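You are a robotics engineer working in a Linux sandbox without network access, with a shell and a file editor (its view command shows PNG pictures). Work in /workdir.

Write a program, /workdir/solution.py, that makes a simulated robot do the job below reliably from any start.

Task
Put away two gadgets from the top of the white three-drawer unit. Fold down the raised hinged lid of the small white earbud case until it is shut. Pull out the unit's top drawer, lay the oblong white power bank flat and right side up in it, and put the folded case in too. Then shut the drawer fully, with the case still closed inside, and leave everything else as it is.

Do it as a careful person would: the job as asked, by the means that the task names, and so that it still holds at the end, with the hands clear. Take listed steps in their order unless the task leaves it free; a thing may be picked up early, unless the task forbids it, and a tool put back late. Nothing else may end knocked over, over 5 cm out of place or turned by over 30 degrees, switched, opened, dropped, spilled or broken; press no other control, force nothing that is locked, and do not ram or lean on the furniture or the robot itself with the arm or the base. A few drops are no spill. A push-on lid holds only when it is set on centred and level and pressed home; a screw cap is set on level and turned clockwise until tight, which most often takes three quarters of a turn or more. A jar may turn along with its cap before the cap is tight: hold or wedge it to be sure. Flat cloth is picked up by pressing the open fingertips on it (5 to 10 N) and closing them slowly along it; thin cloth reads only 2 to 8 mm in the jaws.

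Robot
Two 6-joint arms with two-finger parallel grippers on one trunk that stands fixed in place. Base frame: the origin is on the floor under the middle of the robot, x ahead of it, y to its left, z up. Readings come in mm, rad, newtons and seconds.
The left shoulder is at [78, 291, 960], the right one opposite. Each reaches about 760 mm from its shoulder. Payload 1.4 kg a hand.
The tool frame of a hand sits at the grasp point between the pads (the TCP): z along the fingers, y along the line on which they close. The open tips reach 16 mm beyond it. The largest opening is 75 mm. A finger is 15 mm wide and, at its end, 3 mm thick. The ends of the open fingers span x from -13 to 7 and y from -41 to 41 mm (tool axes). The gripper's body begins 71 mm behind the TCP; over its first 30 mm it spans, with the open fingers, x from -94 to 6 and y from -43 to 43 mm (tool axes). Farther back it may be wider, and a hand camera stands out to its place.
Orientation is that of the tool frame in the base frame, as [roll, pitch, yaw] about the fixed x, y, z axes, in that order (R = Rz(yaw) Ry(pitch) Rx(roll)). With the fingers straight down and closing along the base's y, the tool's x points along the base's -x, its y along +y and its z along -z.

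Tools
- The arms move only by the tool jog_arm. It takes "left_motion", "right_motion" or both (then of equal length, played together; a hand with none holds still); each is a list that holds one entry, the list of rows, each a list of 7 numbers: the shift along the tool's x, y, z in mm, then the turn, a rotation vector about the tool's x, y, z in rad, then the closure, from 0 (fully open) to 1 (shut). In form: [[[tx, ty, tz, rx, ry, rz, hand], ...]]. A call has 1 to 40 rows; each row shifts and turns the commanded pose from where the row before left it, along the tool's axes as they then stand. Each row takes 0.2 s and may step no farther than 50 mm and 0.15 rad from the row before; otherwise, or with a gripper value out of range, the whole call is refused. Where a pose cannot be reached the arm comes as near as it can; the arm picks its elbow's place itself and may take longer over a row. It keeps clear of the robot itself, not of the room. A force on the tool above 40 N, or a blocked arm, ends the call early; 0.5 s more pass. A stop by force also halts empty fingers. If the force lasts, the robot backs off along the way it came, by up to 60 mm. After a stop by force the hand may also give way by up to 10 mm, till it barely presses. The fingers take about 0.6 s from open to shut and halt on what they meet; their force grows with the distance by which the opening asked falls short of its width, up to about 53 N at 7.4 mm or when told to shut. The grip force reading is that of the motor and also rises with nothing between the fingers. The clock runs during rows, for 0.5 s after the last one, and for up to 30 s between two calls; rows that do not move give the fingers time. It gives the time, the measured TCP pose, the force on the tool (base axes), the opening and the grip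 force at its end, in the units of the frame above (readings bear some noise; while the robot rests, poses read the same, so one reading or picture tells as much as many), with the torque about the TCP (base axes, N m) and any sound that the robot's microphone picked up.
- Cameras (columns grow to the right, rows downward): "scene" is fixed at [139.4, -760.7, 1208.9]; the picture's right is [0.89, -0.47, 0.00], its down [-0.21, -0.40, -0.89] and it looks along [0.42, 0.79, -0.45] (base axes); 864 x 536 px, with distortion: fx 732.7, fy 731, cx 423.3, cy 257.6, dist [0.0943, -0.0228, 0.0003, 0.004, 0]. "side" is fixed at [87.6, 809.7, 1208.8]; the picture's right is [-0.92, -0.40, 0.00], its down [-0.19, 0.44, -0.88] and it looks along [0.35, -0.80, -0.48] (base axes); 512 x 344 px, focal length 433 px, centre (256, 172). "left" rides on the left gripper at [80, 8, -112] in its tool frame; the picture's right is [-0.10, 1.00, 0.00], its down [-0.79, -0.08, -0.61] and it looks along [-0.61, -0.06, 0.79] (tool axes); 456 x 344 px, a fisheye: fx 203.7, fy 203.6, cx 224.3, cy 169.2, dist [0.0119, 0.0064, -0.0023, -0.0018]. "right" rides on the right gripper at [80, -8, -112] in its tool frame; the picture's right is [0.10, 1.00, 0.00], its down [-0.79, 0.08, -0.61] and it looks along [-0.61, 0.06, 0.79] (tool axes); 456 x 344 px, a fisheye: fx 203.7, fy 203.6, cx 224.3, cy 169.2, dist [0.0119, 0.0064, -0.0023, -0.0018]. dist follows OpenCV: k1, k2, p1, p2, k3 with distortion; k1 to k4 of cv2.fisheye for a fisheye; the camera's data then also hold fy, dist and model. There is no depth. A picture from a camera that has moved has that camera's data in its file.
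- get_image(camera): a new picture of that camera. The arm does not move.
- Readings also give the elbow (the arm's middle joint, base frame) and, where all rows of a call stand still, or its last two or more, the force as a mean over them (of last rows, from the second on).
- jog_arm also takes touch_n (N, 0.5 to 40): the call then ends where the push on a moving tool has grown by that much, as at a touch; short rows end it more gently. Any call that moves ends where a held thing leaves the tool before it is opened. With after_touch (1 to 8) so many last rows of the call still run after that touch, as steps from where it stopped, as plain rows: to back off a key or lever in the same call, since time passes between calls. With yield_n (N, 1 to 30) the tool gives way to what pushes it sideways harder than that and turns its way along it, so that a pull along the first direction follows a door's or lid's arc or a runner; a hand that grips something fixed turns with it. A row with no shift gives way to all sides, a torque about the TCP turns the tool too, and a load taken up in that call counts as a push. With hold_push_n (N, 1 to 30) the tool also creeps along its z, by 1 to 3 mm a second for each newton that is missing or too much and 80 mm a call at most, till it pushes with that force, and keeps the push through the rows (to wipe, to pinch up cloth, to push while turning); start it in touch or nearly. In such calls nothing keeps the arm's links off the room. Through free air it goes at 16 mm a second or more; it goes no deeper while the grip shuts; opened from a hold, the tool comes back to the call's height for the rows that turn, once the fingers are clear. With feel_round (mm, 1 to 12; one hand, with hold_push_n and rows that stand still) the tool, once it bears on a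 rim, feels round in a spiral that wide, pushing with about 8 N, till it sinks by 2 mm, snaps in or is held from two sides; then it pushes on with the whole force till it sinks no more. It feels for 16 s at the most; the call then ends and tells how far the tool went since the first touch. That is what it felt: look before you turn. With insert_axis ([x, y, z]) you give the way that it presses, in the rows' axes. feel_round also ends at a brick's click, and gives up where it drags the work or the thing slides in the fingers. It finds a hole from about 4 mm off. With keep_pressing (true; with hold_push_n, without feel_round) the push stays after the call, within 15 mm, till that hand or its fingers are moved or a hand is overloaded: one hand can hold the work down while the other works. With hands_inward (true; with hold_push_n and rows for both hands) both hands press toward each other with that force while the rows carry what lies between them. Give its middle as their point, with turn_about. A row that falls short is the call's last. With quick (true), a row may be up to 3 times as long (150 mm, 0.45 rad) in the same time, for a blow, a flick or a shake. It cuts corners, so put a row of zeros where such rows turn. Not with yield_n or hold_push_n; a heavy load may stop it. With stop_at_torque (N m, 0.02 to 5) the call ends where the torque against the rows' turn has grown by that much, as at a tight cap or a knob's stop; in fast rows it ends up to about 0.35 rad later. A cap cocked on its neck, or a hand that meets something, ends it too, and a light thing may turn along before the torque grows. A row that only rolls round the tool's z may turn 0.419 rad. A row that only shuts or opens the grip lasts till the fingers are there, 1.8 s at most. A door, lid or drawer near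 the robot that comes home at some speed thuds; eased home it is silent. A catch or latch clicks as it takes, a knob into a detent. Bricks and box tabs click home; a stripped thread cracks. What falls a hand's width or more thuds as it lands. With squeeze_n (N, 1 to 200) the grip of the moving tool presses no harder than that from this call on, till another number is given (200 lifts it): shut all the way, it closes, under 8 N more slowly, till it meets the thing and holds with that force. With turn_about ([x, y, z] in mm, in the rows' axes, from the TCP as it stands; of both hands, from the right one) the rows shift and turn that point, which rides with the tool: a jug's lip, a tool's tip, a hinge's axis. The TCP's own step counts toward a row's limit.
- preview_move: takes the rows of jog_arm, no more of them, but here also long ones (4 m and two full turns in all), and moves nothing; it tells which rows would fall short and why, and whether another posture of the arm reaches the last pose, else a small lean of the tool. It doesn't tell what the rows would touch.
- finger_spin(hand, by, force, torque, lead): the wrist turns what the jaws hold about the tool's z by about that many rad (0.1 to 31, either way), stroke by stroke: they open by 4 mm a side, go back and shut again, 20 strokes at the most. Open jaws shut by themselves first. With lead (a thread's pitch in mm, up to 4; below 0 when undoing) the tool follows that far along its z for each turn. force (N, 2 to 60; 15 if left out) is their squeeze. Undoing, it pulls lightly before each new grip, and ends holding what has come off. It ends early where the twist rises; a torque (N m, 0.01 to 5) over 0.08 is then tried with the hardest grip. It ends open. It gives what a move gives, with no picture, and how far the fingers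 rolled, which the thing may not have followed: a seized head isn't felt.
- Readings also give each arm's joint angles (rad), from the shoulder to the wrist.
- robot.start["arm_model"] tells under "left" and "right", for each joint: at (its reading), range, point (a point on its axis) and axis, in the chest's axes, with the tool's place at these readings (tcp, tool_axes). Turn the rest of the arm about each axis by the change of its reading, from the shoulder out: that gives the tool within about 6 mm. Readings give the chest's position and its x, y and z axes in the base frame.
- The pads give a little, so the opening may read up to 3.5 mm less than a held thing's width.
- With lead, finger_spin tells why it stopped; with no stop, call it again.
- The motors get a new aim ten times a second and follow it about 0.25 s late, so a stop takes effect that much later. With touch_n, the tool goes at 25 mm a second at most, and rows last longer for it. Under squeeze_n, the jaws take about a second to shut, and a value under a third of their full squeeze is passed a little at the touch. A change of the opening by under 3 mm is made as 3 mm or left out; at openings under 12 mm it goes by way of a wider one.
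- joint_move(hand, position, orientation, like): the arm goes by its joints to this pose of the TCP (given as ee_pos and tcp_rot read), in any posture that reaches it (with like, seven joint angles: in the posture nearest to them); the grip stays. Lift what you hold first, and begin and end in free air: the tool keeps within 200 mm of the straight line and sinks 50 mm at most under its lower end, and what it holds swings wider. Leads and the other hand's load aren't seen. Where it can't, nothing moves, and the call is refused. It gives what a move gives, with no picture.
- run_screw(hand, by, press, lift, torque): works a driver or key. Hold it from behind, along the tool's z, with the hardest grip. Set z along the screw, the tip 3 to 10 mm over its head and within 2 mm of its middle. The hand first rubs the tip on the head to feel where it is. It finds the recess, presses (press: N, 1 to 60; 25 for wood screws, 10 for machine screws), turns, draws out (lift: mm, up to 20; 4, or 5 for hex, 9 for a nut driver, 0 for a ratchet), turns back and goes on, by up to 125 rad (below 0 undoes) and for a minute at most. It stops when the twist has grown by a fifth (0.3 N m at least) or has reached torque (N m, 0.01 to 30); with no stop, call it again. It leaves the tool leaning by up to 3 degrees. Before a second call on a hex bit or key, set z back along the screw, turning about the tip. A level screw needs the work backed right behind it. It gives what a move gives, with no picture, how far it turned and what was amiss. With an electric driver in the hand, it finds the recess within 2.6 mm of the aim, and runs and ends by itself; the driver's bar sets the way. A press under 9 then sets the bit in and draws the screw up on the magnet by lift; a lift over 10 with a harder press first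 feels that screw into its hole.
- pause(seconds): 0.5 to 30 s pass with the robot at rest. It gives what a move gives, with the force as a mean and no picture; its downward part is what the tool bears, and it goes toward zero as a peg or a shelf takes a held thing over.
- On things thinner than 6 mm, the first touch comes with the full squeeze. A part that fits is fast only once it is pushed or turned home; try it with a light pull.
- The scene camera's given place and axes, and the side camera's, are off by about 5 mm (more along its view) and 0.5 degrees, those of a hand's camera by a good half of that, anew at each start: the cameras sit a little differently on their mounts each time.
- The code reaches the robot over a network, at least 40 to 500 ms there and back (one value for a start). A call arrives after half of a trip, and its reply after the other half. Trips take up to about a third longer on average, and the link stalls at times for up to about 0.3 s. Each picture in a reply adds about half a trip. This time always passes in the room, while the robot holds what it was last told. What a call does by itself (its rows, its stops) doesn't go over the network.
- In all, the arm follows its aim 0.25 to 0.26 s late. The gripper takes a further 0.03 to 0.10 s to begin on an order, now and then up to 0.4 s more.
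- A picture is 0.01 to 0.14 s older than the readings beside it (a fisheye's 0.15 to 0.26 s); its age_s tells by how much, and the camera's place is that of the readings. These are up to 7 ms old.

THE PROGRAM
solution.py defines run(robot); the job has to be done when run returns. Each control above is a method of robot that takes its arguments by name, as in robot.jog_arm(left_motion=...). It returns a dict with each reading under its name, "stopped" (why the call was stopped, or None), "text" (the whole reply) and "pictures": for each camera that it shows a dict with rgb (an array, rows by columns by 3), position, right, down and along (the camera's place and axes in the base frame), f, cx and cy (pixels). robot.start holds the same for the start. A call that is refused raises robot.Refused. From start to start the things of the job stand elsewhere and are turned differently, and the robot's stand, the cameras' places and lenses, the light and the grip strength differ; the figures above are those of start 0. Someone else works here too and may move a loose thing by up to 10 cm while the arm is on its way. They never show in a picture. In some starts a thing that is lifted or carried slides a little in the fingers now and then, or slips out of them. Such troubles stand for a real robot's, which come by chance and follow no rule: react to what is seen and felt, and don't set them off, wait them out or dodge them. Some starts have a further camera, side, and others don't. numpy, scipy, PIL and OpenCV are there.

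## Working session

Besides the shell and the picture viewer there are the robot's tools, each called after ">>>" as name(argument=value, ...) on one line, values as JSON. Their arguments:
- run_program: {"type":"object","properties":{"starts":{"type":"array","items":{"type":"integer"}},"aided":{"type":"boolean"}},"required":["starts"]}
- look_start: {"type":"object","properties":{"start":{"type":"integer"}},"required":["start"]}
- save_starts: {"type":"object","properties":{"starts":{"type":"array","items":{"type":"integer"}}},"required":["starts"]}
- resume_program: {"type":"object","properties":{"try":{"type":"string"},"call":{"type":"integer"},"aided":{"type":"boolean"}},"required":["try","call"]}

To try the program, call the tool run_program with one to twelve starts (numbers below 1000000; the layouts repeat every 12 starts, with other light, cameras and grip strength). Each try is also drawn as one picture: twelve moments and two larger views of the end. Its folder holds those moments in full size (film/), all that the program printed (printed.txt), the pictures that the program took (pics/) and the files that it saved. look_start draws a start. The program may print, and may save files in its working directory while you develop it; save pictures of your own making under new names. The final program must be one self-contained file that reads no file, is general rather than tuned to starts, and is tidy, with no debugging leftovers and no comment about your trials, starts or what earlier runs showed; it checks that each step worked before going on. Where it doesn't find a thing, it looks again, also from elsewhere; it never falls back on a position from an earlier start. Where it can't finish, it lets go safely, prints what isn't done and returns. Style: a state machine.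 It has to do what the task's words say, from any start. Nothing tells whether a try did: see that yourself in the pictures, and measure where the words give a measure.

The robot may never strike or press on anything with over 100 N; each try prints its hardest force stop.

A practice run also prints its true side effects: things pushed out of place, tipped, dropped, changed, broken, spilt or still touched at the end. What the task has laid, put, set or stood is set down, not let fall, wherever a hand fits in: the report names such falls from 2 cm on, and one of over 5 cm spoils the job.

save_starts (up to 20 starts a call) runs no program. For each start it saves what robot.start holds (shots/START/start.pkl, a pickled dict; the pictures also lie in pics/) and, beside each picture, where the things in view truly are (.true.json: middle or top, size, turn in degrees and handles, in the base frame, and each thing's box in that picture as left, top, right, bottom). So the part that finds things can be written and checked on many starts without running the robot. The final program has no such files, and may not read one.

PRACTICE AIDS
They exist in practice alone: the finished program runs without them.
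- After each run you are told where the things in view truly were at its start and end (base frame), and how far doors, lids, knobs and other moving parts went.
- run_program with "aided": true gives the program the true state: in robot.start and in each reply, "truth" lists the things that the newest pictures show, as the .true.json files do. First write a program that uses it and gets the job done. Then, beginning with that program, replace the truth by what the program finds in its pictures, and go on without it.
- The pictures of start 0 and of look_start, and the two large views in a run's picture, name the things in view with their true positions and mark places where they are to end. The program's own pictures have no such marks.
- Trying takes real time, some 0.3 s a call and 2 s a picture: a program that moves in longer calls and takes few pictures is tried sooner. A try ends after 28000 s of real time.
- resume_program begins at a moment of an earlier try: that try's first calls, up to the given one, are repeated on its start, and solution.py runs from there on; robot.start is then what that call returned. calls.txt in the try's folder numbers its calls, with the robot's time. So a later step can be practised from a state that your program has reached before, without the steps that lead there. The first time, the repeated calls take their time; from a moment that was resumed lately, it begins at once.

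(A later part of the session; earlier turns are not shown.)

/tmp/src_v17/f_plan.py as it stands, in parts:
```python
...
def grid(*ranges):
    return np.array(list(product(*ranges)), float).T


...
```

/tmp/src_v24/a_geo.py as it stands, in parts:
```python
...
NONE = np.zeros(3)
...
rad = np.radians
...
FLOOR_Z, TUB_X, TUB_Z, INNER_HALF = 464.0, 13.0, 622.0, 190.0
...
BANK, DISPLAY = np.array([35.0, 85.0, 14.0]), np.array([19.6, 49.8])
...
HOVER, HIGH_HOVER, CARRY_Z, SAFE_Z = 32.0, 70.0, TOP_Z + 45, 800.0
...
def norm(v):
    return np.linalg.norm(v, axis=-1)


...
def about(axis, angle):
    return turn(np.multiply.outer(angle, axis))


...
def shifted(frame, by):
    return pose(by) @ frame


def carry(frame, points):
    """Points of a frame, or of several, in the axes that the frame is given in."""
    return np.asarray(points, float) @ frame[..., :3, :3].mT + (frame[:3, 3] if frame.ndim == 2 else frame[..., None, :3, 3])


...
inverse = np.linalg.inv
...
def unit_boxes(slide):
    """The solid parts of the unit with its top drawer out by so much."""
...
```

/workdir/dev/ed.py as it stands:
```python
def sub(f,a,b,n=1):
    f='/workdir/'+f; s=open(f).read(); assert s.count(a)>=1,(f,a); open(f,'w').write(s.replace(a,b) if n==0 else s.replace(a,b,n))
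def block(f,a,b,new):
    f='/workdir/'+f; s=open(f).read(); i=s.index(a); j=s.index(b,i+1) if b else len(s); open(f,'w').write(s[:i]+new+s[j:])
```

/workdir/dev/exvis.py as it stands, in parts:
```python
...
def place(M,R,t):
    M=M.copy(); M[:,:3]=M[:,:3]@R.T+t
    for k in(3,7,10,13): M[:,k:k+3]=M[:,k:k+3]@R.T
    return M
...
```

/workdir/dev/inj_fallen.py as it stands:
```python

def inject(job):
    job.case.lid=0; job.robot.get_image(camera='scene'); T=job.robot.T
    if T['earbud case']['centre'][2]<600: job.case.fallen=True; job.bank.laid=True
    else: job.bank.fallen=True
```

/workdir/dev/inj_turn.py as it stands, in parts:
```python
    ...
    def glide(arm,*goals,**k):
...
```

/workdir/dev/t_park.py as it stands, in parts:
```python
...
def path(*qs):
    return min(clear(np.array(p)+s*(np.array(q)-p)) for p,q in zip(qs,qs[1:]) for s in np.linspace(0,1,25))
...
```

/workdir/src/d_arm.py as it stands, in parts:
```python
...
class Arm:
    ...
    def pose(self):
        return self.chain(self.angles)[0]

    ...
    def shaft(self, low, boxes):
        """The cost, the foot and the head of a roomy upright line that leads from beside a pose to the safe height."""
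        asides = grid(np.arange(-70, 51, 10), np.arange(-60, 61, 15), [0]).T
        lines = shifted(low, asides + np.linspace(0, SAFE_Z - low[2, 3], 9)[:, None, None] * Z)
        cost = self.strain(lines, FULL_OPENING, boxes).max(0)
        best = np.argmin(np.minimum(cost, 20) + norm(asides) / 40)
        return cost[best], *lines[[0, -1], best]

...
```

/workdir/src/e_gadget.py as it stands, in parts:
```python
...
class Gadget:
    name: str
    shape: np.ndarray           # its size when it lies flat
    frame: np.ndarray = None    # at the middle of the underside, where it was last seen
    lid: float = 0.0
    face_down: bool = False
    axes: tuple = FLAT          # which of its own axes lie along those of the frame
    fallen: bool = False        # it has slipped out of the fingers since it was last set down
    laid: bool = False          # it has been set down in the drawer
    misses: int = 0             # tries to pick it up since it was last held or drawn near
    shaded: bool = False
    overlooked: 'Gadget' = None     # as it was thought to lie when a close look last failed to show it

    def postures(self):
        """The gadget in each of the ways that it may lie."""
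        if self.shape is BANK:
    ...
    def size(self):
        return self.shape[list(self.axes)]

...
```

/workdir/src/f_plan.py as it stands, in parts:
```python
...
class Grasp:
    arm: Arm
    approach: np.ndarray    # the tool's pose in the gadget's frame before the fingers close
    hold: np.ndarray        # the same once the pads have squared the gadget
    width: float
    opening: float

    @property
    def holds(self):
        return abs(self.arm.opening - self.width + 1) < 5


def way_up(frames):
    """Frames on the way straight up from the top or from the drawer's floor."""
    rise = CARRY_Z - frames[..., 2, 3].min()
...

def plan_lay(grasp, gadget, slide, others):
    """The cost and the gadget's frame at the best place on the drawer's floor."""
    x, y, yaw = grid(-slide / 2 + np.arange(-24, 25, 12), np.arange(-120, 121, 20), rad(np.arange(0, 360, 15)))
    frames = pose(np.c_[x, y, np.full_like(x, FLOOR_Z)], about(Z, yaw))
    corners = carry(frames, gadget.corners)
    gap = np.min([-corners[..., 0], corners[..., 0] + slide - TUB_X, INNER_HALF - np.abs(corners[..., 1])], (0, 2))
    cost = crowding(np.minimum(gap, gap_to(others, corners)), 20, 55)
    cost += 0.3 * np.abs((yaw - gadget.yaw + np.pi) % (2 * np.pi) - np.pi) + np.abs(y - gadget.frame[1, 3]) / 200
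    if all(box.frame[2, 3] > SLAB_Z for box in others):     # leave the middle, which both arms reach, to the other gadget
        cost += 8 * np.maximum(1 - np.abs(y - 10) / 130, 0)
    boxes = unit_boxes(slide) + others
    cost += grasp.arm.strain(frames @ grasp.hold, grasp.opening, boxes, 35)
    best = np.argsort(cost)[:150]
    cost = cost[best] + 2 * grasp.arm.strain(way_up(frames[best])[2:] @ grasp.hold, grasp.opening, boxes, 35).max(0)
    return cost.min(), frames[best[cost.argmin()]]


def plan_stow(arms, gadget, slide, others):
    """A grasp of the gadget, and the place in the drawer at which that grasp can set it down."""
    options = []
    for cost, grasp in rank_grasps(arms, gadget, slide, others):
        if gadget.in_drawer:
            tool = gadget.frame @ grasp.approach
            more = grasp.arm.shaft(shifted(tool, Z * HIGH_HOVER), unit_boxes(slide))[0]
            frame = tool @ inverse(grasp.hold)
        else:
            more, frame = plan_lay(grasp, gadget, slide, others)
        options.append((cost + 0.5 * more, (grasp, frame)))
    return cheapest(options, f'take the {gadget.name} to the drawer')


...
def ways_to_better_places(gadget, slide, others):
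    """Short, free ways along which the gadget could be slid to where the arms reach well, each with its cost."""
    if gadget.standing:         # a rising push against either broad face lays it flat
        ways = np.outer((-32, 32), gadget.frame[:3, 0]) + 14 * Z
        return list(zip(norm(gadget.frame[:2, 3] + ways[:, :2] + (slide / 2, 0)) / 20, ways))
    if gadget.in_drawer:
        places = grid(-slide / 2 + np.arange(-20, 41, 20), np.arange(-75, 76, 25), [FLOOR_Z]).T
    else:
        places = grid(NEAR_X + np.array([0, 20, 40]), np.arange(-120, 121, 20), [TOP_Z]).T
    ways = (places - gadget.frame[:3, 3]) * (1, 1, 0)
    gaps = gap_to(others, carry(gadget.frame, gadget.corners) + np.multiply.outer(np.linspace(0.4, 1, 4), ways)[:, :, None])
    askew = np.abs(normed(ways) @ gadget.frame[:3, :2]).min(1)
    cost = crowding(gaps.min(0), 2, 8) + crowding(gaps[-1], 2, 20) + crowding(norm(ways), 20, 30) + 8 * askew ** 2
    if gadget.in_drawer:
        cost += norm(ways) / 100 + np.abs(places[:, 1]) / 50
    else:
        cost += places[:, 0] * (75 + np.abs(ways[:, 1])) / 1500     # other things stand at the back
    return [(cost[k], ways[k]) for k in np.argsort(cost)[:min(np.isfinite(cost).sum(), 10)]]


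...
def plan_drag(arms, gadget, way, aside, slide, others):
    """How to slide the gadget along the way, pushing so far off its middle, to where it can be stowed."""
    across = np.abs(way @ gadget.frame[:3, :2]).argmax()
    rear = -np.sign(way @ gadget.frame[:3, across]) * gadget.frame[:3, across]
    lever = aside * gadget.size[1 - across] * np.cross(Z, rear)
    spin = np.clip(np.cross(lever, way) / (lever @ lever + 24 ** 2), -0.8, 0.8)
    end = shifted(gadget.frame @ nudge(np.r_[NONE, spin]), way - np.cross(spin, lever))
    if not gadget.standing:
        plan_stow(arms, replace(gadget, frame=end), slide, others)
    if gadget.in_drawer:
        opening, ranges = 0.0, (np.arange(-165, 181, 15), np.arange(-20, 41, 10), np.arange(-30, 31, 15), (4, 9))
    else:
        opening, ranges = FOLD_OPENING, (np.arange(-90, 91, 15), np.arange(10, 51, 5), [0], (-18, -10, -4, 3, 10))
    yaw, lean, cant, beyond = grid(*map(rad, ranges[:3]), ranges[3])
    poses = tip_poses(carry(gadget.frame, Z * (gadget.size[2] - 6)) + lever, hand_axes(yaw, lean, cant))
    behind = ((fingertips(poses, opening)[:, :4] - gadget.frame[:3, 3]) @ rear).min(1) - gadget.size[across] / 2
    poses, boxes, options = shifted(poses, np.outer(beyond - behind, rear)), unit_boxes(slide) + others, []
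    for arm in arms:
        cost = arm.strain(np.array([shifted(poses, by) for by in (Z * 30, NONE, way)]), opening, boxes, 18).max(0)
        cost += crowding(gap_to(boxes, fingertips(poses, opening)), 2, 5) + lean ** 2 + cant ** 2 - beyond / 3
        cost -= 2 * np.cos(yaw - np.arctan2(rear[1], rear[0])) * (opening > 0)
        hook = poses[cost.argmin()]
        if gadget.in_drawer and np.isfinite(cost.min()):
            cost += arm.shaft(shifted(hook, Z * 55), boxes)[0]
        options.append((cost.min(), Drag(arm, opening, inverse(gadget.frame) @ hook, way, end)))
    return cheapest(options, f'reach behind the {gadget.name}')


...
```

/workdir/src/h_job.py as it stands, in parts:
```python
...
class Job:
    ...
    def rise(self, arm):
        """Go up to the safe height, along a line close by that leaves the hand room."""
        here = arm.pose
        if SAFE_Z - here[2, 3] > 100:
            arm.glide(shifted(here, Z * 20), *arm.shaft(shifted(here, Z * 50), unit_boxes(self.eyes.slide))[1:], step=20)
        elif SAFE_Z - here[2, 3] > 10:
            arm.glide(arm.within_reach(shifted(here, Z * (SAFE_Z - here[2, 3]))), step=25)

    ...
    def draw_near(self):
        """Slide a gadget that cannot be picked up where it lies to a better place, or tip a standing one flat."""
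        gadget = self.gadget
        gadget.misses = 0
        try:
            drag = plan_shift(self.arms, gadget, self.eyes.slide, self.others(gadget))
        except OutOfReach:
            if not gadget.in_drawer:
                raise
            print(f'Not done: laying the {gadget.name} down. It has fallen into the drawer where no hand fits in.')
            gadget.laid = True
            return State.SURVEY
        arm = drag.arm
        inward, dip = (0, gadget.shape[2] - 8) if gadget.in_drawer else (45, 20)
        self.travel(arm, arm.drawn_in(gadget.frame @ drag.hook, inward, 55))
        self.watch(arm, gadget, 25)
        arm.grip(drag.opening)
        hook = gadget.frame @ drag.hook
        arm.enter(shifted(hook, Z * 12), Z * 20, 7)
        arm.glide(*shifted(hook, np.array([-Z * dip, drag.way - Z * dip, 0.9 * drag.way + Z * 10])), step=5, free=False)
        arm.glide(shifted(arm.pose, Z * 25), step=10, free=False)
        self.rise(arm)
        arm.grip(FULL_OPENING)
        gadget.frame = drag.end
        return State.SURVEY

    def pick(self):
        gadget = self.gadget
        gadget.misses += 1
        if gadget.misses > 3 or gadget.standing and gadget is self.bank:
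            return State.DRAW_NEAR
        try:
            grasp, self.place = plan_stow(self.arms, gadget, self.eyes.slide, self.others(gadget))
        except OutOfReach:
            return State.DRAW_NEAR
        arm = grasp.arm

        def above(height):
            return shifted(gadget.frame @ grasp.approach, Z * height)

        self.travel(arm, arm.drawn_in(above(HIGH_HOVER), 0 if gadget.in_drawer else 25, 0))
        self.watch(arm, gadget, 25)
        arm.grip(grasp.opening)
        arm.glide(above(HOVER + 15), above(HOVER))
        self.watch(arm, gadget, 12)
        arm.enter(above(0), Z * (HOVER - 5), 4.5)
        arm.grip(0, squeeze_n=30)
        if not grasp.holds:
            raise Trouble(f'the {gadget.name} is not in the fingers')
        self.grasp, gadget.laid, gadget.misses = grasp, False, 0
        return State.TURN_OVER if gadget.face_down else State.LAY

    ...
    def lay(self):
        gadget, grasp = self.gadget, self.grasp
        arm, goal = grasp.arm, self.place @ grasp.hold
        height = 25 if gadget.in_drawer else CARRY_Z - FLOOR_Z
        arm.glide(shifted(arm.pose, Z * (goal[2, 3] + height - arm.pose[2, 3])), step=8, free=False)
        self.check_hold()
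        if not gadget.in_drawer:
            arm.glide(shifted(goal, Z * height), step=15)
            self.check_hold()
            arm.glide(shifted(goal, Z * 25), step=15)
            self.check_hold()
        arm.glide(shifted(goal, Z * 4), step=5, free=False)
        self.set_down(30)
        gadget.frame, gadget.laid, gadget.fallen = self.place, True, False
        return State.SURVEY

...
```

```bash
cd /workdir; grep -v '^ look' runs/033_start11/log.txt | cut -c1-210
```

```text
anchored [-0.  0.  0.  0. -0.  0.]
anchored [0. 0. 0. 0. 0. 0.]
FIND_UNIT #6 t=293.6
>>> FIND_UNIT: the drawer unit was not found
RECOVER #6 t=293.6
FIND_UNIT #6 t=293.6
SURVEY #13 t=306.7
   seen bank 19/4 [-80.6  90.8 464.1] -13 0 [14. 85. 35.] true [-82.7  90.9 474. ] 168 90 
   UNSEEN case 14/4 [ 46.2 -72.7 699.7] -4 0 true [ 46.7 -70.3 700. ] -4 0 -0.0
   seen case 34/3 [ 47.4 -71.7 699.2] -4 0 true [ 46.7 -70.3 700. ] -4 0 -0.0
PICK #19 t=321.4
DRAW_NEAR #19 t=321.4
  drag left [-105.4   88.8  507.7] yaw -90 lean -10 cant 15 way [31.2 -7.1 14. ] end [-49.4  83.7] -13
   seen bank 10/5 [-86.1  90.1 464.3] -13 0 [14. 85. 35.] true [-82.7  90.9 474. ] 168 90 
  gripped #32 t=361.0 [-78.7  93.5 549.6] F [0.6, 0.0, 0.7] op 0.0 q3 1.29
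  entered #33 t=364.0 miss [ 1.2 -1.9  1.4] F [-2.6, 3.2, 3.2] op 0.0 q3 1.27
SURVEY #37 t=375.1
   seen bank 14/6 [-67.6  88.2 464.1] 2 0 [14. 85. 35.] true [-66.8  88.9 474. ] 184 90 
   UNSEEN case 14/9 [ 47.8 -72.5 699.8] -6 0 true [ 46.7 -70.3 700. ] -4 0 -0.0
   UNSEEN case 14/10 [ 47.9 -72.7 699.7] -5 0 true [ 46.7 -70.3 700. ] -4 0 -0.0
   seen case 37/2 [ 49.  -71.9 699.1] -4 0 true [ 46.7 -70.3 700. ] -4 0 -0.0
PICK #43 t=389.0
DRAW_NEAR #43 t=389.0
  drag left [-51.9  83.4 507.6] yaw -105 lean -10 cant 15 way [-32.  -1.  14.] end [-99.5  87.2] 2
   UNSEEN bank 4/0 [-67.8  88.4 464.4] 2 0 [14. 85. 35.] true [-66.8  88.9 474. ] 184 90 
>>> DRAW_NEAR: the power bank is not where it was
RECOVER #49 t=403.1
SURVEY #53 t=410.2
   seen bank 20/5 [-67.9  89.  464.1] 3 0 [14. 85. 35.] true [-66.8  88.9 474. ] 184 90 
   UNSEEN case 15/6 [ 48.2 -73.  699.6] -5 0 true [ 46.7 -70.3 700. ] -4 0 -0.0
   UNSEEN case 15/9 [ 47.9 -73.  699.7] -5 0 true [ 46.7 -70.3 700. ] -4 0 -0.0
   seen case 37/3 [ 48.5 -72.4 699.2] -4 0 true [ 46.7 -70.3 700. ] -4 0 -0.0
PICK #59 t=423.7
DRAW_NEAR #59 t=423.7
  drag left [-52.1  84.6 507.7] yaw -105 lean -10 cant 15 way [-32.   -1.6  14. ] end [-99.8  87.4] 3
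   seen bank 6/0 [-67.3  85.1 464.3] 5 0 [14. 85. 35.] true [-66.8  88.9 474. ] 184 90 
  gripped #66 t=442.2 [-55.3  87.8 546.3] F [-0.2, 0.4, 0.8] op 0.0 q3 1.36
  entered #67 t=444.8 miss [ 0.9 -1.   0.5] F [-3.7, 2.9, 4.7] op 0.0 q3 1.14
SURVEY #71 t=455.6
   seen bank 19/5 [-80.9  91.9 464.1] -3 0 [14. 85. 35.] true [-79.7  91.7 474. ] 178 90 
   UNSEEN case 17/3 [ 48.2 -72.7 699.6] -5 0 true [ 46.7 -70.3 700. ] -4 0 -0.0
   UNSEEN case 17/5 [ 48.  -72.6 699.6] -5 0 true [ 46.7 -70.3 700. ] -4 0 -0.0
   seen case 36/5 [ 48.7 -72.  699.2] -4 0 true [ 46.7 -70.3 700. ] -4 0 -0.0
PICK #77 t=468.7
DRAW_NEAR #77 t=468.7
  drag left [-66.   85.2 507.7] yaw -105 lean -10 cant 15 way [-31.9   1.8  14. ] end [-112.8   93.7] -3
   UNSEEN bank 2/0 [-78.3  90.4 464.5] 0 0 [14. 85. 35.] true [-79.7  91.7 474. ] 178 90 
  gripped #84 t=487.1 [-59.3  88.5 547.8] F [0.2, 0.4, 0.6] op 0.0 q3 1.40
  entered #85 t=489.7 miss [-1.2  0.2 -0.6] F [-3.6, 1.4, 4.4] op 0.0 q3 1.28
SURVEY #89 t=500.3
   seen bank 18/6 [-100.7   97.   464. ] -19 0 [14. 85. 35.] true [-99.4  97.9 474. ] 162 90 
   UNSEEN case 16/7 [ 48.  -72.9 699.7] -5 0 true [ 46.7 -70.3 700. ] -4 0 -0.0
   UNSEEN case 16/7 [ 47.8 -72.9 699.7] -5 0 true [ 46.7 -70.3 700. ] -4 0 -0.0
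   seen case 35/2 [ 48.7 -72.8 698.9] -4 0 true [ 46.7 -70.3 700. ] -4 0 -0.0
PICK #95 t=513.4
DRAW_NEAR #95 t=513.4
  drag left [-125.7   97.2  507.6] yaw -75 lean -10 cant 15 way [ 30.3 -10.2  14. ] end [-70.4  86.8] -19
   seen bank 10/0 [-98.9  93.2 464. ] -19 0 [14. 85. 35.] true [-99.4  97.9 474. ] 162 90 
  gripped #102 t=530.2 [-103.2  104.2  546.1] F [-2.5, 2.5, 2.8] op 0.0 q3 1.30
  entered #103 t=533.0 miss [ 0.8 -0.2 -0.8] F [-1.8, 2.0, 3.9] op 0.0 q3 1.23
SURVEY #107 t=543.5
   seen bank 24/10 [-74.1  90.6 463.7] -13 0 true [-74.7  91.4 464. ] 166 0 
   UNSEEN case 14/3 [ 47.1 -72.4 699.9] -6 0 true [ 46.7 -70.3 700. ] -4 0 -0.0
   UNSEEN case 14/5 [ 47.8 -72.5 699.7] -5 0 true [ 46.7 -70.3 700. ] -4 0 -0.0
   seen case 37/4 [ 47.8 -71.6 699.5] -4 0 true [ 46.7 -70.3 700. ] -4 0 -0.0
PICK #113 t=557.4
  plan left [-76.8  85.2 481.7] yaw -115 lean -10 cant -0 -> [-76.8  85.2 481.7] yaw -115 lean -10 cant -0
   seen bank 20/4 [-72.5  84.  463.2] -14 0 true [-74.7  91.4 464. ] 166 0 
   seen bank 25/7 [-72.6  82.1 463.4] -13 0 true [-74.7  91.4 464. ] 166 0 
  entered #124 t=580.1 miss [0.1 0.2 1.4] F [-3.1, 3.3, 5.1] op 61.9 q3 0.81
  gripped #125 t=582.4 [-70.7  80.9 468.2] F [3.1, -1.8, 0.2] op 34.6 q3 0.79
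LAY #125 t=582.4
   held [-73.2  82.3 483.3] -25 op 34.6 true [-76.8  90.5 482. ] 156 0 
  pressed True #131 t=590.2 [-72.3  89.3 467.4] F [-6.5, 4.6, 8.9] op 34.6 q3 0.86
SURVEY #136 t=599.6
   seen bank 21/0 [-72.7  93.3 463.5] -25 0 true [-73.6  93.3 464. ] 154 0 
   UNSEEN case 16/2 [ 47.8 -73.2 699.7] -4 0 true [ 46.7 -70.3 700. ] -4 0 -0.0
   UNSEEN case 16/6 [ 47.9 -73.3 699.6] -4 0 true [ 46.7 -70.3 700. ] -4 0 -0.0
   seen case 35/2 [ 48.1 -72.4 699.4] -4 0 true [ 46.7 -70.3 700. ] -4 0 -0.0
PICK #142 t=614.8
  plan left [ 43.7 -72.1 716.5] yaw -4 lean 45 cant 0 -> [-96.3 -55.7 481.1] yaw -75 lean 45 cant 0
   seen case 22/2 [ 47.2 -72.1 699.8] -5 0 true [ 46.7 -70.3 700. ] -4 0 -0.0
   seen case 17/0 [ 48.5 -71.2 700.1] -4 0 true [ 46.7 -70.3 700. ] -4 0 -0.0
  entered #151 t=630.6 miss [-0.1 -1.6  2.5] F [-3.7, 2.0, 2.5] op 74.5 q3 0.91
  gripped #152 t=632.2 [ 54.2 -73.4 705.1] F [-2.8, 1.5, 1.7] op 59.6 q3 0.91
LAY #152 t=632.2
   !! 153 634.7 None stopped in row 8 (left hand): the held thing left the tool; the commanded pose is now the measured one
>>> LAY: the left arm was stopped: stopped in row 8 (left hand): the held thing left the tool; the commanded pose is now the measured one
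RECOVER #153 t=634.7
SURVEY #157 t=639.8
   seen bank 21/0 [-73.   92.9 463.6] -26 0 true [-73.6  93.3 464. ] 154 0 
   UNSEEN case 16/4 [ 43.1 -71.2 699.8] -6 0 true [ 41.7 -69.  700. ] -6 0 -0.0
   UNSEEN case 16/12 [ 42.9 -71.4 699.9] -8 0 true [ 41.7 -69.  700. ] -6 0 -0.0
   seen case 37/5 [ 44.  -71.1 699.2] -6 0 true [ 41.7 -69.  700. ] -6 0 -0.0
PICK #163 t=655.1
  plan right [ 41.8 -71.3 718. ] yaw -0 lean 30 cant 0 -> [-107.7   -2.2  482.9] yaw 75 lean 30 cant 0
   UNSEEN case 0/0 [ 13.3 -67.3 700. ] -92 0 true [ 65.3   4.7 700. ] -6 0 -0.0
>>> PICK: the earbud case is not where it was
RECOVER #170 t=678.0
SURVEY #174 t=682.9
   seen bank 17/0 [-72.6  94.1 463.8] -25 0 true [-73.6  93.3 464. ] 154 0 
   UNSEEN case 0/0 [ 44.5 -69.4 700.1] 5 0 true [ 65.3   4.7 700. ] -6 0 -0.0
   UNSEEN case 12/7 [ 66.6   4.3 699.7] -6 0 true [ 65.3   4.7 700. ] -6 0 -0.0
   UNSEEN case 0/0 [ 43.9 -69.1 700.1] -13 0 true [ 65.3   4.7 700. ] -6 0 -0.0
   seen case 34/5 [ 66.5   4.4 699.4] -6 0 true [ 65.3   4.7 700. ] -6 0 -0.0
PICK #180 t=696.6
  plan left [ 62.7   4.8 717.3] yaw -6 lean 40 cant -0 -> [-95.  -36.3 481.8] yaw -75 lean 40 cant 0
   seen case 23/0 [ 66.1   4.3 699.9] -5 0 true [ 65.3   4.7 700. ] -6 0 -0.0
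   seen case 14/0 [ 66.2   4.2 700.2] -5 0 true [ 65.3   4.7 700. ] -6 0 -0.0
  entered #192 t=737.9 miss [-1.8 -1.1  0.2] F [-7.5, 5.3, 2.8] op 75.1 q3 1.09
  gripped #193 t=739.5 [ 71.5   0.7 705.9] F [0.6, 0.1, 0.7] op 59.8 q3 1.09
LAY #193 t=739.5
   held [ 64.5   4.1 734.6] -5 op 59.8 true [ 60.4   7.  732. ] -6 2 0.0
   held [-96.6 -36.  738.4] -75 op 59.8 true [-97.8 -23.4 738. ] -74 2 0.0
   held [-96.2 -39.9 488.7] -75 op 59.8 true [-95.9 -26.5 492. ] -76 1 0.1
  pressed True #207 t=763.5 [-89.1 -46.1 462.8] F [-2.9, 1.9, 6.8] op 59.8 q3 1.23
SURVEY #212 t=772.9
   seen bank 20/0 [-72.5  93.6 463.6] -26 0 true [-73.6  93.3 464. ] 154 0 
   seen case 18/0 [-88.4 -29.9 464. ] -75 0 true [-89.2 -31.  464. ] -76 0 0.0
SHUT_DRAWER #215 t=777.8
  plan right [-248.8   10.   584.6] yaw 90 lean -5 cant -15 -> [-35.6  10.  584.6] yaw 90 lean 10 cant -25 0
  entered #227 t=804.3 miss [0.2 0.9 0.3] F [-1.9, -1.6, 3.3] op 23.9 q3 1.51
  gripped #228 t=806.3 [-244.4    7.2  569. ] F [-0.9, 0.1, 3.2] op 9.0 q3 1.50
   !! 235 820.9 thud None
  pressed True #238 t=825.3 [-20.1  12.2 564.8] F [-1.2, 4.1, 1.9] op 8.8 q3 0.90
SURVEY #244 t=832.5
FINISH #248 t=841.7
```

View /workdir/runs/033_start11/film.png

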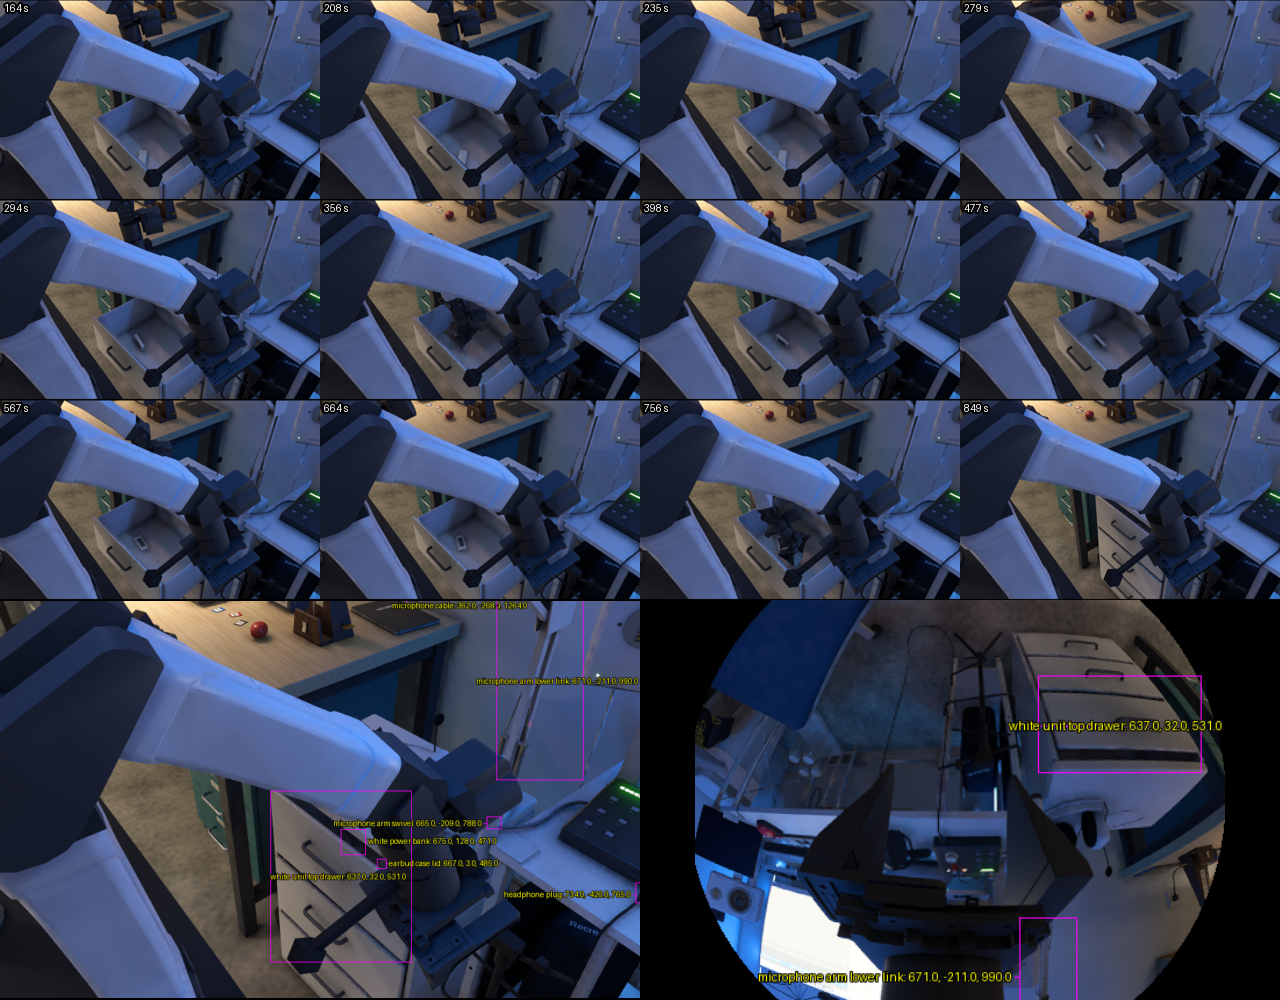

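```bash
cd /workdir; python3 - <<'E'
import sys; sys.path.insert(0,'dev')
from ed import *
sub('src/f_plan.py','''    if gadget.standing:         # a rising push against either broad face lays it flat
        ways = np.outer((-32, 32), gadget.frame[:3, 0]) + 14 * Z
        return list(zip(norm(gadget.frame[:2, 3] + ways[:, :2] + (slide / 2, 0)) / 20, ways))
''','')
sub('src/f_plan.py','''    if not gadget.standing:
        plan_stow(arms, replace(gadget, frame=end), slide, others)
''','''    plan_stow(arms, replace(gadget, frame=end), slide, others)
''')
sub('src/f_plan.py','''            frame = tool @ inverse(grasp.hold)
        else:''','''            frame = tool @ inverse(grasp.hold)
            if gadget.on_edge:      # leant over so far that it settles flat as the fingers open
                frames = shifted(frame @ pose(NONE, about(Y, rad((-35, 35)))), 4 * Z)
                strain = grasp.arm.strain(frames @ grasp.hold, grasp.opening, unit_boxes(slide) + others)
                frame, more = frames[strain.argmin()], more + 2 * strain.min()
        else:''')
sub('src/e_gadget.py','''    @property
    def yaw(self):''','''    @property
    def on_edge(self):
        """Whether it stands though it has to lie flat."""
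        return self.standing and self.shape is BANK

    @property
    def yaw(self):''')
sub('src/h_job.py','''        if gadget.misses > 3 or gadget.standing and gadget is self.bank:''','''        if gadget.misses > 3:''')
sub('src/h_job.py','''to a better place, or tip a standing one flat."""''','''to a better place."""''')
sub('src/h_job.py','''(0, gadget.shape[2] - 8) if''','''(0, gadget.size[2] - 8) if''')
sub('src/h_job.py','''gadget.frame, gadget.laid, gadget.fallen = self.place, True, False''','''gadget.frame, gadget.laid, gadget.fallen = self.place, not gadget.on_edge, gadget.on_edge''')
sub('src/e_gadget.py','''# it has slipped out of the fingers since it was last set down''','''# it has slipped or toppled since it was last set down, and may lie any way up''')
E
cat dev/tail.py dev/inj_fallen.py > dev/tmp_tail.py; dev/build.sh tmp_tail
```

```text
1633 solution.py
```

>>> resume_program(try="029_start11", call=140, aided=true)

```text
start 11: the program ran to its end; ended at 573 s after 133 calls; force stops 0; side effects: power bank tipped; power bank was dropped, not set down; picture: runs/034_start11/film.png
truly, at the start (base frame, mm): earbud case lid middle [619.0, -40.0, 741.0], turned to 100.0 degrees (shut 0.0, open 100.0); white unit top drawer middle [625.0, 31.0, 531.0], slid to 12.0 (shut 0.0, open 240.0); white power bank middle [600.0, 80.0, 707.0], turned -90.0 degrees; white unit top drawer top [688.0, 35.0, 464.0], turned -87.0 degrees; earbud case middle [590.0, -40.0, 709.0], turned -90.0 degrees; microphone cable middle [362.0, -268.0, 1264.0]; microphone arm lower link middle [671.0, -211.0, 990.0], turned to -0.0 degrees (shut -10.0, open 25.0); microphone arm swivel middle [665.0, -209.0, 788.0], turned to 0.0 degrees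 (shut -50.0, open 35.0)
truly, at the end (base frame, mm): earbud case lid middle [682.0, 35.0, 485.0], turned to -0.0 degrees (shut 0.0, open 100.0); white unit top drawer middle [637.0, 32.0, 531.0], slid to -0.0 (shut 0.0, open 240.0); white power bank middle [666.0, 126.0, 481.0], turned 81.0 degrees; white unit top drawer top [700.0, 36.0, 464.0], turned -87.0 degrees; earbud case middle [682.0, 35.0, 473.0], turned -11.0 degrees; microphone cable middle [362.0, -268.0, 1264.0]; microphone arm swivel middle [665.0, -209.0, 788.0], turned to 0.0 degrees (shut -50.0, open 35.0); microphone arm lower link middle [671.0, -211.0, 990.0], turned to -0.0 degrees (shut -10.0, open 25.0); headphone plug middle [734.0, -426.0, 765.0], turned -88.0 degrees
truly, parts that move: earbud case lid turns from 0 (shut) to 100 (open) degrees: 100 at the start, -0 to 100 on the way, -0 at the end; white unit top drawer slides from 0 (shut) to 240 (open) mm: 12 at the start, -0 to 220.1 on the way, -0 at the end; microphone arm lower link turns from -10 (shut) to 25 (open) degrees: -0 at the start, -0 to -0 on the way, -0 at the end; microphone arm swivel turns from -50 (shut) to 35 (open) degrees: 0 at the start, 0 to 0 on the way, 0 at the end; audio interface dim key slides from 0 (shut) to 2 (open) mm: -0 at the start, -0 to -0 on the way, -0 at the end; audio interface mute key slides from 0 (shut) to 2 (open) mm: -0 at the start, -0 to -0 on the way, -0 at the end; audio interface low cut key slides from 0 (shut) to 2 (open) mm: -0 at the start, -0 to -0 on the way, -0 at the end; audio interface phantom key slides from 0 (shut) to 2 (open) mm: -0 at the start, -0 to -0 on the way, -0 at the end
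FIND_UNIT: the drawer unit was not found
Not done: laying the power bank down. It has fallen into the drawer where no hand fits in.
OPEN_DRAWER: the left arm was stopped: stopped in row 7 (left hand): the held thing left the tool; the commanded pose is now the measured one
```

>>> resume_program(try="024_start14", call=154, aided=true)

```text
start 14: the program ran to its end; ended at 872 s after 140 calls; force stops 0; side effects: power bank was dropped, not set down; earbud case was dropped, not set down; white power bank was let fall 26 cm into its place; earbud case was let fall 23 cm into its place; picture: runs/035_start14/film.png
truly, at the start (base frame, mm): earbud case lid middle [619.0, -40.0, 741.0], turned to 100.0 degrees (shut 0.0, open 100.0); white unit top drawer middle [625.0, 31.0, 531.0], slid to 12.0 (shut 0.0, open 240.0); white power bank middle [600.0, 80.0, 707.0], turned -90.0 degrees; white unit top drawer top [688.0, 35.0, 464.0], turned -87.0 degrees; earbud case middle [590.0, -40.0, 709.0], turned -90.0 degrees; microphone arm lower link middle [671.0, -211.0, 990.0], turned to -0.0 degrees (shut -10.0, open 25.0); microphone arm swivel middle [665.0, -209.0, 788.0], turned to 0.0 degrees (shut -50.0, open 35.0); microphone cable middle [362.0, -268.0, 1264.0]; white gaming headset middle [735.0, -99.0, 783.0], turned -90.0 degrees; microphone cable to the interface middle [772.0, -243.0, 758.0]
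truly, at the end (base frame, mm): earbud case lid middle [515.0, -51.0, 494.0], turned to -0.0 degrees (shut 0.0, open 100.0); white unit top drawer middle [426.0, 19.0, 531.0], slid to 212.3 (shut 0.0, open 240.0); white power bank middle [455.0, -54.0, 471.0], turned -66.0 degrees; white unit top drawer top [488.0, 23.0, 464.0], turned -87.0 degrees; earbud case middle [505.0, -44.0, 494.0], turned -36.0 degrees; microphone cable middle [362.0, -268.0, 1264.0]; microphone arm lower link middle [671.0, -211.0, 990.0], turned to -0.0 degrees (shut -10.0, open 25.0); microphone arm swivel middle [665.0, -209.0, 788.0], turned to 0.0 degrees (shut -50.0, open 35.0); headphone plug middle [734.0, -426.0, 765.0], turned -88.0 degrees
truly, parts that move: earbud case lid turns from 0 (shut) to 100 (open) degrees: 100 at the start, -0 to 100 on the way, -0 at the end; white unit top drawer slides from 0 (shut) to 240 (open) mm: 12 at the start, 12 to 212.3 on the way, 212.3 at the end; microphone arm lower link turns from -10 (shut) to 25 (open) degrees: -0 at the start, -0 to -0 on the way, -0 at the end; microphone arm swivel turns from -50 (shut) to 35 (open) degrees: 0 at the start, 0 to 0 on the way, 0 at the end; white unit middle drawer slides from 0 (shut) to 240 (open) mm: 0 at the start, 0 to 0 on the way, 0 at the end; white unit bottom drawer slides from 0 (shut) to 240 (open) mm: 0 at the start, 0 to 0 on the way, 0 at the end; audio interface monitor knob turns from 0 (shut) to 270 (open) degrees: 180 at the start, 180 to 180 on the way, 180 at the end; audio interface dim key slides from 0 (shut) to 2 (open) mm: -0 at the start, -0 to -0 on the way, -0 at the end
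PICK: the earbud case is not where it was
SURVEY: the earbud case is nowhere to be seen
SURVEY: the earbud case is nowhere to be seen
Not done: shutting the drawer fully.
```

```bash
cd /workdir; grep -v '^ look' runs/034_start11/log.txt | cut -c1-230 | head -50; echo ------; grep -v '^ look' runs/035_start14/log.txt | cut -c1-230 | head -70
```

```text
anchored [ 0.  0.  0.  0. -0.  0.]
anchored [0. 0. 0. 0. 0. 0.]
FIND_UNIT #6 t=293.6
>>> FIND_UNIT: the drawer unit was not found
RECOVER #6 t=293.6
FIND_UNIT #6 t=293.6
SURVEY #13 t=306.6
   seen bank 19/4 [-80.2  90.6 464.1] -13 0 [14. 85. 35.] true [-82.7  90.9 474. ] 168 90 
   UNSEEN case 14/5 [ 46.1 -73.  699.6] -4 0 true [ 46.7 -70.3 700. ] -4 0 -0.0
   seen case 36/6 [ 47.5 -71.9 698.9] -4 0 true [ 46.7 -70.3 700. ] -4 0 -0.0
PICK #19 t=321.7
DRAW_NEAR #19 t=321.7
>>> Not done: laying the power bank down. It has fallen into the drawer where no hand fits in.
SURVEY #19 t=321.7
   seen bank 18/4 [-82.6  90.  464.1] -13 0 [14. 85. 35.] true [-82.7  90.9 474. ] 168 90 
   UNSEEN case 12/4 [ 47.4 -71.9 699.8] -4 0 true [ 46.7 -70.3 700. ] -4 0 -0.0
   UNSEEN case 11/4 [ 47.5 -72.  699.7] -4 0 true [ 46.7 -70.3 700. ] -4 0 -0.0
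   seen case 31/0 [ 47.8 -71.  699.4] -4 0 true [ 46.7 -70.3 700. ] -4 0 -0.0
PICK #25 t=363.8
  plan right [ 44.  -70.8 717.2] yaw -4 lean 40 cant -0 -> [-84.5  -3.7 481.8] yaw 75 lean 40 cant 0
   seen case 19/0 [ 47.6 -72.9 699.4] -4 0 true [ 46.7 -70.3 700. ] -4 0 -0.0
   seen case 19/0 [ 46.3 -73.2 699.9] -4 0 true [ 46.7 -70.3 700. ] -4 0 -0.0
  entered #33 t=379.3 miss [0.5 1.7 1.5] F [-5.1, -3.0, 2.3] op 75.1 q3 1.23
  gripped #34 t=380.9 [ 53.9 -69.7 706.7] F [2.5, 1.4, 1.6] op 59.6 q3 1.23
LAY #34 t=380.9
   held [ 44.2 -72.2 734.9] -4 op 59.6 true [ 40.6 -71.  732. ] -4 1 -0.0
   held [-86.   -0.5 741.8] 75 op 59.6 true [-82.7  -6.3 738. ] 74 3 0.0
   held [-86.1  -0.9 487.4] 75 op 59.6 true [-79.5  -3.5 485. ] 76 3 0.0
  pressed True #46 t=402.7 [-78.1   7.3 471.1] F [-5.7, -2.8, 7.0] op 59.6 q3 1.07
SURVEY #51 t=411.9
OPEN_DRAWER #54 t=416.9
  plan left [-225.5   10.   584.6] yaw -90 lean -10 cant 20 -> [-265.6   10.   584.6] yaw -90 lean -10 cant 20 230.0
   !! 73 458.0 None stopped in row 7 (left hand): the held thing left the tool; the commanded pose is now the measured one
>>> OPEN_DRAWER: the left arm was stopped: stopped in row 7 (left hand): the held thing left the tool; the commanded pose is now the measured one
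RECOVER #73 t=458.0
SURVEY #77 t=464.1
OPEN_DRAWER #80 t=468.7
  plan left [-219.8   10.   584.6] yaw -90 lean -10 cant 20 -> [-255.6   10.   584.6] yaw -90 lean -10 cant 15 220.0
  entered #89 t=486.0 miss [1.1 0.3 0.8] F [-2.8, 0.9, 2.9] op 23.9 q3 1.40
  gripped #90 t=488.2 [-215.4   16.6  569.4] F [-0.9, 1.7, 3.0] op 7.9 q3 1.39
  pressed False #94 t=494.6 [-250.8   13.3  570. ] F [4.1, -3.1, -5.3] op 7.9 q3 1.46
SURVEY #100 t=502.0
   UNSEEN bank 8/0 [-85.9  68.7 464.1] -16 0 [14. 85. 35.] true [-72.7  91.3 474. ] 168 90 
   seen bank 19/4 [-79.7  90.9 464.1] -14 0 [14. 85. 35.] true [-72.7  91.3 474. ] 168 90 
   UNSEEN case 0/0 [-88.6   3.2 464.1] 75 0 true [-62.2   0.5 464. ] 76 0 -0.0
   seen case 21/7 [-69.7  -1.8 464.3] 75 0 true [-62.2   0.5 464. ] 76 0 -0.0
SHUT_DRAWER #104 t=510.3
  plan left [-250.6   10.   584.6] yaw -90 lean -10 cant 15 -> [-35.6  10.  584.6] yaw -90 lean 5 cant 20 0
  entered #113 t=534.2 miss [-0.1 -0.7 -0.1] F [-2.3, 2.6, 3.5] op 24.1 q3 1.43
  gripped #114 t=536.4 [-244.8   15.9  569.7] F [-1.2, -1.3, 1.2] op 8.1 q3 1.43
------
anchored [0. 0. 0. 0. 0. 0.]
anchored [ 0.  0.  0.  0.  0. -0.]
FIND_UNIT #6 t=321.6
SURVEY #6 t=321.6
   seen bank 43/0 [-88.5 -74.  463.9] 20 0 true [-87.8 -74.9 464. ] 20 0 
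   UNSEEN case 14/14 [-97.  -64.6 464.3] 21 0 [22. 60. 46.] true [-44.2 -66.6 485. ] 42 90 -0.0
   UNSEEN case 14/14 [-42.1 -68.1 464.7] -45 0 [22. 46. 60.] true [-44.2 -66.6 485. ] 42 90 -0.0
   seen case 37/22 [-42.3 -68.2 464.7] -45 0 [22. 46. 60.] true [-44.2 -66.6 485. ] 42 90 -0.0
PICK #18 t=365.7
  plan left [-46.6 -65.6 518.1] yaw -39 lean 55 cant 0 -> [-46.6 -65.6 518.1] yaw -39 lean 55 cant 0
   seen case 5/0 [-41.5 -75.1 465.1] -49 0 [22. 46. 60.] true [-44.2 -66.6 485. ] 42 90 -0.0
   UNSEEN case 0/0 [-22.6 -70.2 464.4] 55 0 [22. 46. 60.] true [-44.2 -66.6 485. ] 42 90 -0.0
>>> PICK: the earbud case is not where it was
RECOVER #34 t=424.0
SURVEY #38 t=431.4
   seen bank 45/0 [-87.9 -74.7 463.6] 20 0 true [-87.8 -74.9 464. ] 20 0 
   seen case 23/2 [-41.8 -68.7 463.9] -49 0 [22. 46. 60.] true [-44.2 -66.6 485. ] 42 90 -0.0
PICK #42 t=436.0
  plan left [-46.7 -66.5 517.3] yaw -37 lean 55 cant 0 -> [-46.7 -66.5 517.3] yaw -37 lean 55 cant 0
   UNSEEN case 4/2 [-39.1 -74.9 464.9] -41 0 [22. 46. 60.] true [-44.2 -66.6 485. ] 42 90 -0.0
   UNSEEN case 0/0 [-19.5 -71.8 463.5] 59 0 [22. 46. 60.] true [-44.2 -66.6 485. ] 42 90 -0.0
  entered #53 t=457.5 miss [-0.1 -2.6  1.9] F [-2.7, 2.2, 4.7] op 74.5 q3 1.22
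  gripped #54 t=459.5 [-38.2 -75.8 506.7] F [-2.6, 1.5, 3.4] op 46.9 q3 1.22
LAY #54 t=459.5
   held [-49.8 -67.8 483.2] -38 op 46.9 true [-48.8 -59.3 502. ] 232 91 -0.0
  pressed True #60 t=467.6 [-35.1 -76.1 506.5] F [-3.3, 2.3, 7.0] op 45.6 q3 1.20
SURVEY #65 t=476.4
   seen bank 45/0 [-89.  -75.  463.5] 20 0 true [-88.8 -74.9 464. ] 20 0 
   UNSEEN case 5/4 [-36.1 -78.1 464. ] -37 0 true [-38.3 -67.9 485. ] 50 90 -0.0
   UNSEEN case 4/3 [-36.  -78.3 464. ] -37 0 true [-38.3 -67.9 485. ] 50 90 -0.0
   UNSEEN case 9/2 [-36.4 -78.  464.2] -37 0 true [-38.3 -67.9 485. ] 50 90 -0.0
   UNSEEN case 8/5 [-36.2 -78.1 464.1] -37 0 true [-38.3 -67.9 485. ] 50 90 -0.0
   UNSEEN case 5/1 [-36.5 -77.  464.3] -38 0 true [-38.3 -67.9 485. ] 50 90 -0.0
   UNSEEN case 6/6 [ 137.8 -121.1  700.2] -3 0 true [-38.3 -67.9 485. ] 50 90 -0.0
   UNSEEN case 3/2 [-36.9 -77.3 464.5] -37 0 true [-38.3 -67.9 485. ] 50 90 -0.0
   UNSEEN case 6/6 [  80.4 -171.4  463.6] 37 65 true [-38.3 -67.9 485. ] 50 90 -0.0
   UNSEEN case 3/0 [-61.5 -45.5 463.5] -160 100 true [-38.3 -67.9 485. ] 50 90 -0.0
   UNSEEN case 6/5 [  3.9 -96.3 699.5] 1 0 true [-38.3 -67.9 485. ] 50 90 -0.0
   UNSEEN case 0/0 [-33.3 -79.2 463.9] 24 0 true [-38.3 -67.9 485. ] 50 90 -0.0
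   UNSEEN case 4/2 [ 11.9 167.8 699.7] -89 0 true [-38.3 -67.9 485. ] 50 90 -0.0
   UNSEEN case 4/2 [-30.2 -69.3 463.8] -42 0 true [-38.3 -67.9 485. ] 50 90 -0.0
   UNSEEN case 5/3 [-80.6 -68.7 463.9] -162 98 true [-38.3 -67.9 485. ] 50 90 -0.0
   UNSEEN case 4/3 [-51.4 -73.2 464.2] -162 101 true [-38.3 -67.9 485. ] 50 90 -0.0
   UNSEEN case 6/5 [  6.6 118.3 699.9] -1 0 true [-38.3 -67.9 485. ] 50 90 -0.0
>>> SURVEY: the earbud case is nowhere to be seen
RECOVER #100 t=648.4
SURVEY #103 t=671.6
   seen bank 40/0 [-89.  -74.7 463.7] 20 0 true [-88.8 -74.9 464. ] 20 0 
   UNSEEN case 3/1 [-54.4 -66.5 464.2] -161 102 true [-38.3 -67.9 485. ] 50 90 -0.0
   UNSEEN case 8/8 [-100.   -75.8  463.9] 21 67 true [-38.3 -67.9 485. ] 50 90 -0.0
   UNSEEN case 4/3 [ -8.6 -70.3 464.4] -174 102 true [-38.3 -67.9 485. ] 50 90 -0.0
   UNSEEN case 5/1 [ 12.3 167.9 699.8] -89 0 true [-38.3 -67.9 485. ] 50 90 -0.0
   UNSEEN case 4/3 [-61.4 -46.2 463.6] -160 100 true [-38.3 -67.9 485. ] 50 90 -0.0
   UNSEEN case 9/7 [-98.7 -76.6 463.4] 23 68 true [-38.3 -67.9 485. ] 50 90 -0.0
   UNSEEN case 4/3 [-52.9 -68.3 463.5] -161 100 true [-38.3 -67.9 485. ] 50 90 -0.0
   UNSEEN case 6/5 [  5.9 105.5 699.5] -3 0 true [-38.3 -67.9 485. ] 50 90 -0.0
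   UNSEEN case 7/4 [-50.  -76.6 463.7] -162 99 true [-38.3 -67.9 485. ] 50 90 -0.0
   UNSEEN case 4/3 [-58.  -54.5 463.8] -161 97 true [-38.3 -67.9 485. ] 50 90 -0.0
   UNSEEN case 6/4 [-35.7 -77.3 464.1] -40 0 true [-38.3 -67.9 485. ] 50 90 -0.0
   UNSEEN case 6/5 [-35.3 -77.1 463.8] -40 0 true [-38.3 -67.9 485. ] 50 90 -0.0
   UNSEEN case 6/4 [-35.9 -76.1 464.2] -40 0 true [-38.3 -67.9 485. ] 50 90 -0.0
   UNSEEN case 8/6 [  95.8 -125.3  700.8] -4 59 true [-38.3 -67.9 485. ] 50 90 -0.0
   UNSEEN case 6/4 [-35.6 -74.4 464. ] -40 0 true [-38.3 -67.9 485. ] 50 90 -0.0
   UNSEEN case 6/5 [  98.6 -115.9  699.8] -1 93 true [-38.3 -67.9 485. ] 50 90 -0.0
>>> SURVEY: the earbud case is nowhere to be seen
GIVE_UP #138 t=842.9
>>> Not done: shutting the drawer fully.
FINISH #138 t=842.9
```

```bash
cd /workdir; python3 - <<'E'
import sys; sys.path.insert(0,'dev')
from ed import *
block('src/f_plan.py','def plan_lay','    corners = carry(frames, gadget.corners)','''def plan_lay(grasp, gadget, slide, others):
    """The cost and the gadget's frame at the best place on the drawer's floor."""
    tilts = rad((-33, 33) if gadget.on_edge else [0])       # leant over so far, it settles flat as the fingers open
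    x, y, yaw, tilt = grid(-slide / 2 + np.arange(-24, 25, 12), np.arange(-120, 121, 20), rad(np.arange(0, 360, 15)), tilts)
    frames = pose(np.c_[x, y, FLOOR_Z + np.abs(np.sin(tilt)) * gadget.size[0] / 2], about(Z, yaw) @ about(Y, tilt))
''')
block('src/f_plan.py','''        if gadget.in_drawer:
            tool = gadget.frame @ grasp.approach''','        options.append((cost + 0.5 * more','''        tool = gadget.frame @ grasp.approach
        more, frame = (0, tool @ inverse(grasp.hold)) if gadget.in_place else plan_lay(grasp, gadget, slide, others)
        if gadget.in_drawer:
            more += grasp.arm.shaft(shifted(tool, Z * HIGH_HOVER), unit_boxes(slide))[0]
''')
sub('src/e_gadget.py','''    @property
    def box(self):''','''    @property
    def in_place(self):
        return self.in_drawer and not self.on_edge

    @property
    def box(self):''')
sub('src/h_job.py','''        height = 25 if gadget.in_drawer else CARRY_Z - FLOOR_Z
''','''        height = 25 if gadget.in_place else CARRY_Z - FLOOR_Z
        if gadget.on_edge:
            self.rise(arm)
''')
sub('src/h_job.py','''        if not gadget.in_drawer:
            arm.glide(shifted(goal, Z * height), step=15)''','''        if not gadget.in_place:
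            arm.glide(shifted(goal, Z * height), step=15)''')
sub('src/h_job.py','''self.place, not gadget.on_edge, gadget.on_edge''','''self.place, not gadget.on_edge, gadget.standing''')
sub('src/e_gadget.py','''# it has slipped or toppled since it was last set down, and may lie any way up''','''# it has slipped out of the fingers, and has not been set down flat since''')
E
cat dev/tail.py dev/inj_fallen.py > dev/tmp_tail.py; dev/build.sh tmp_tail
```

```text
1634 solution.py
```

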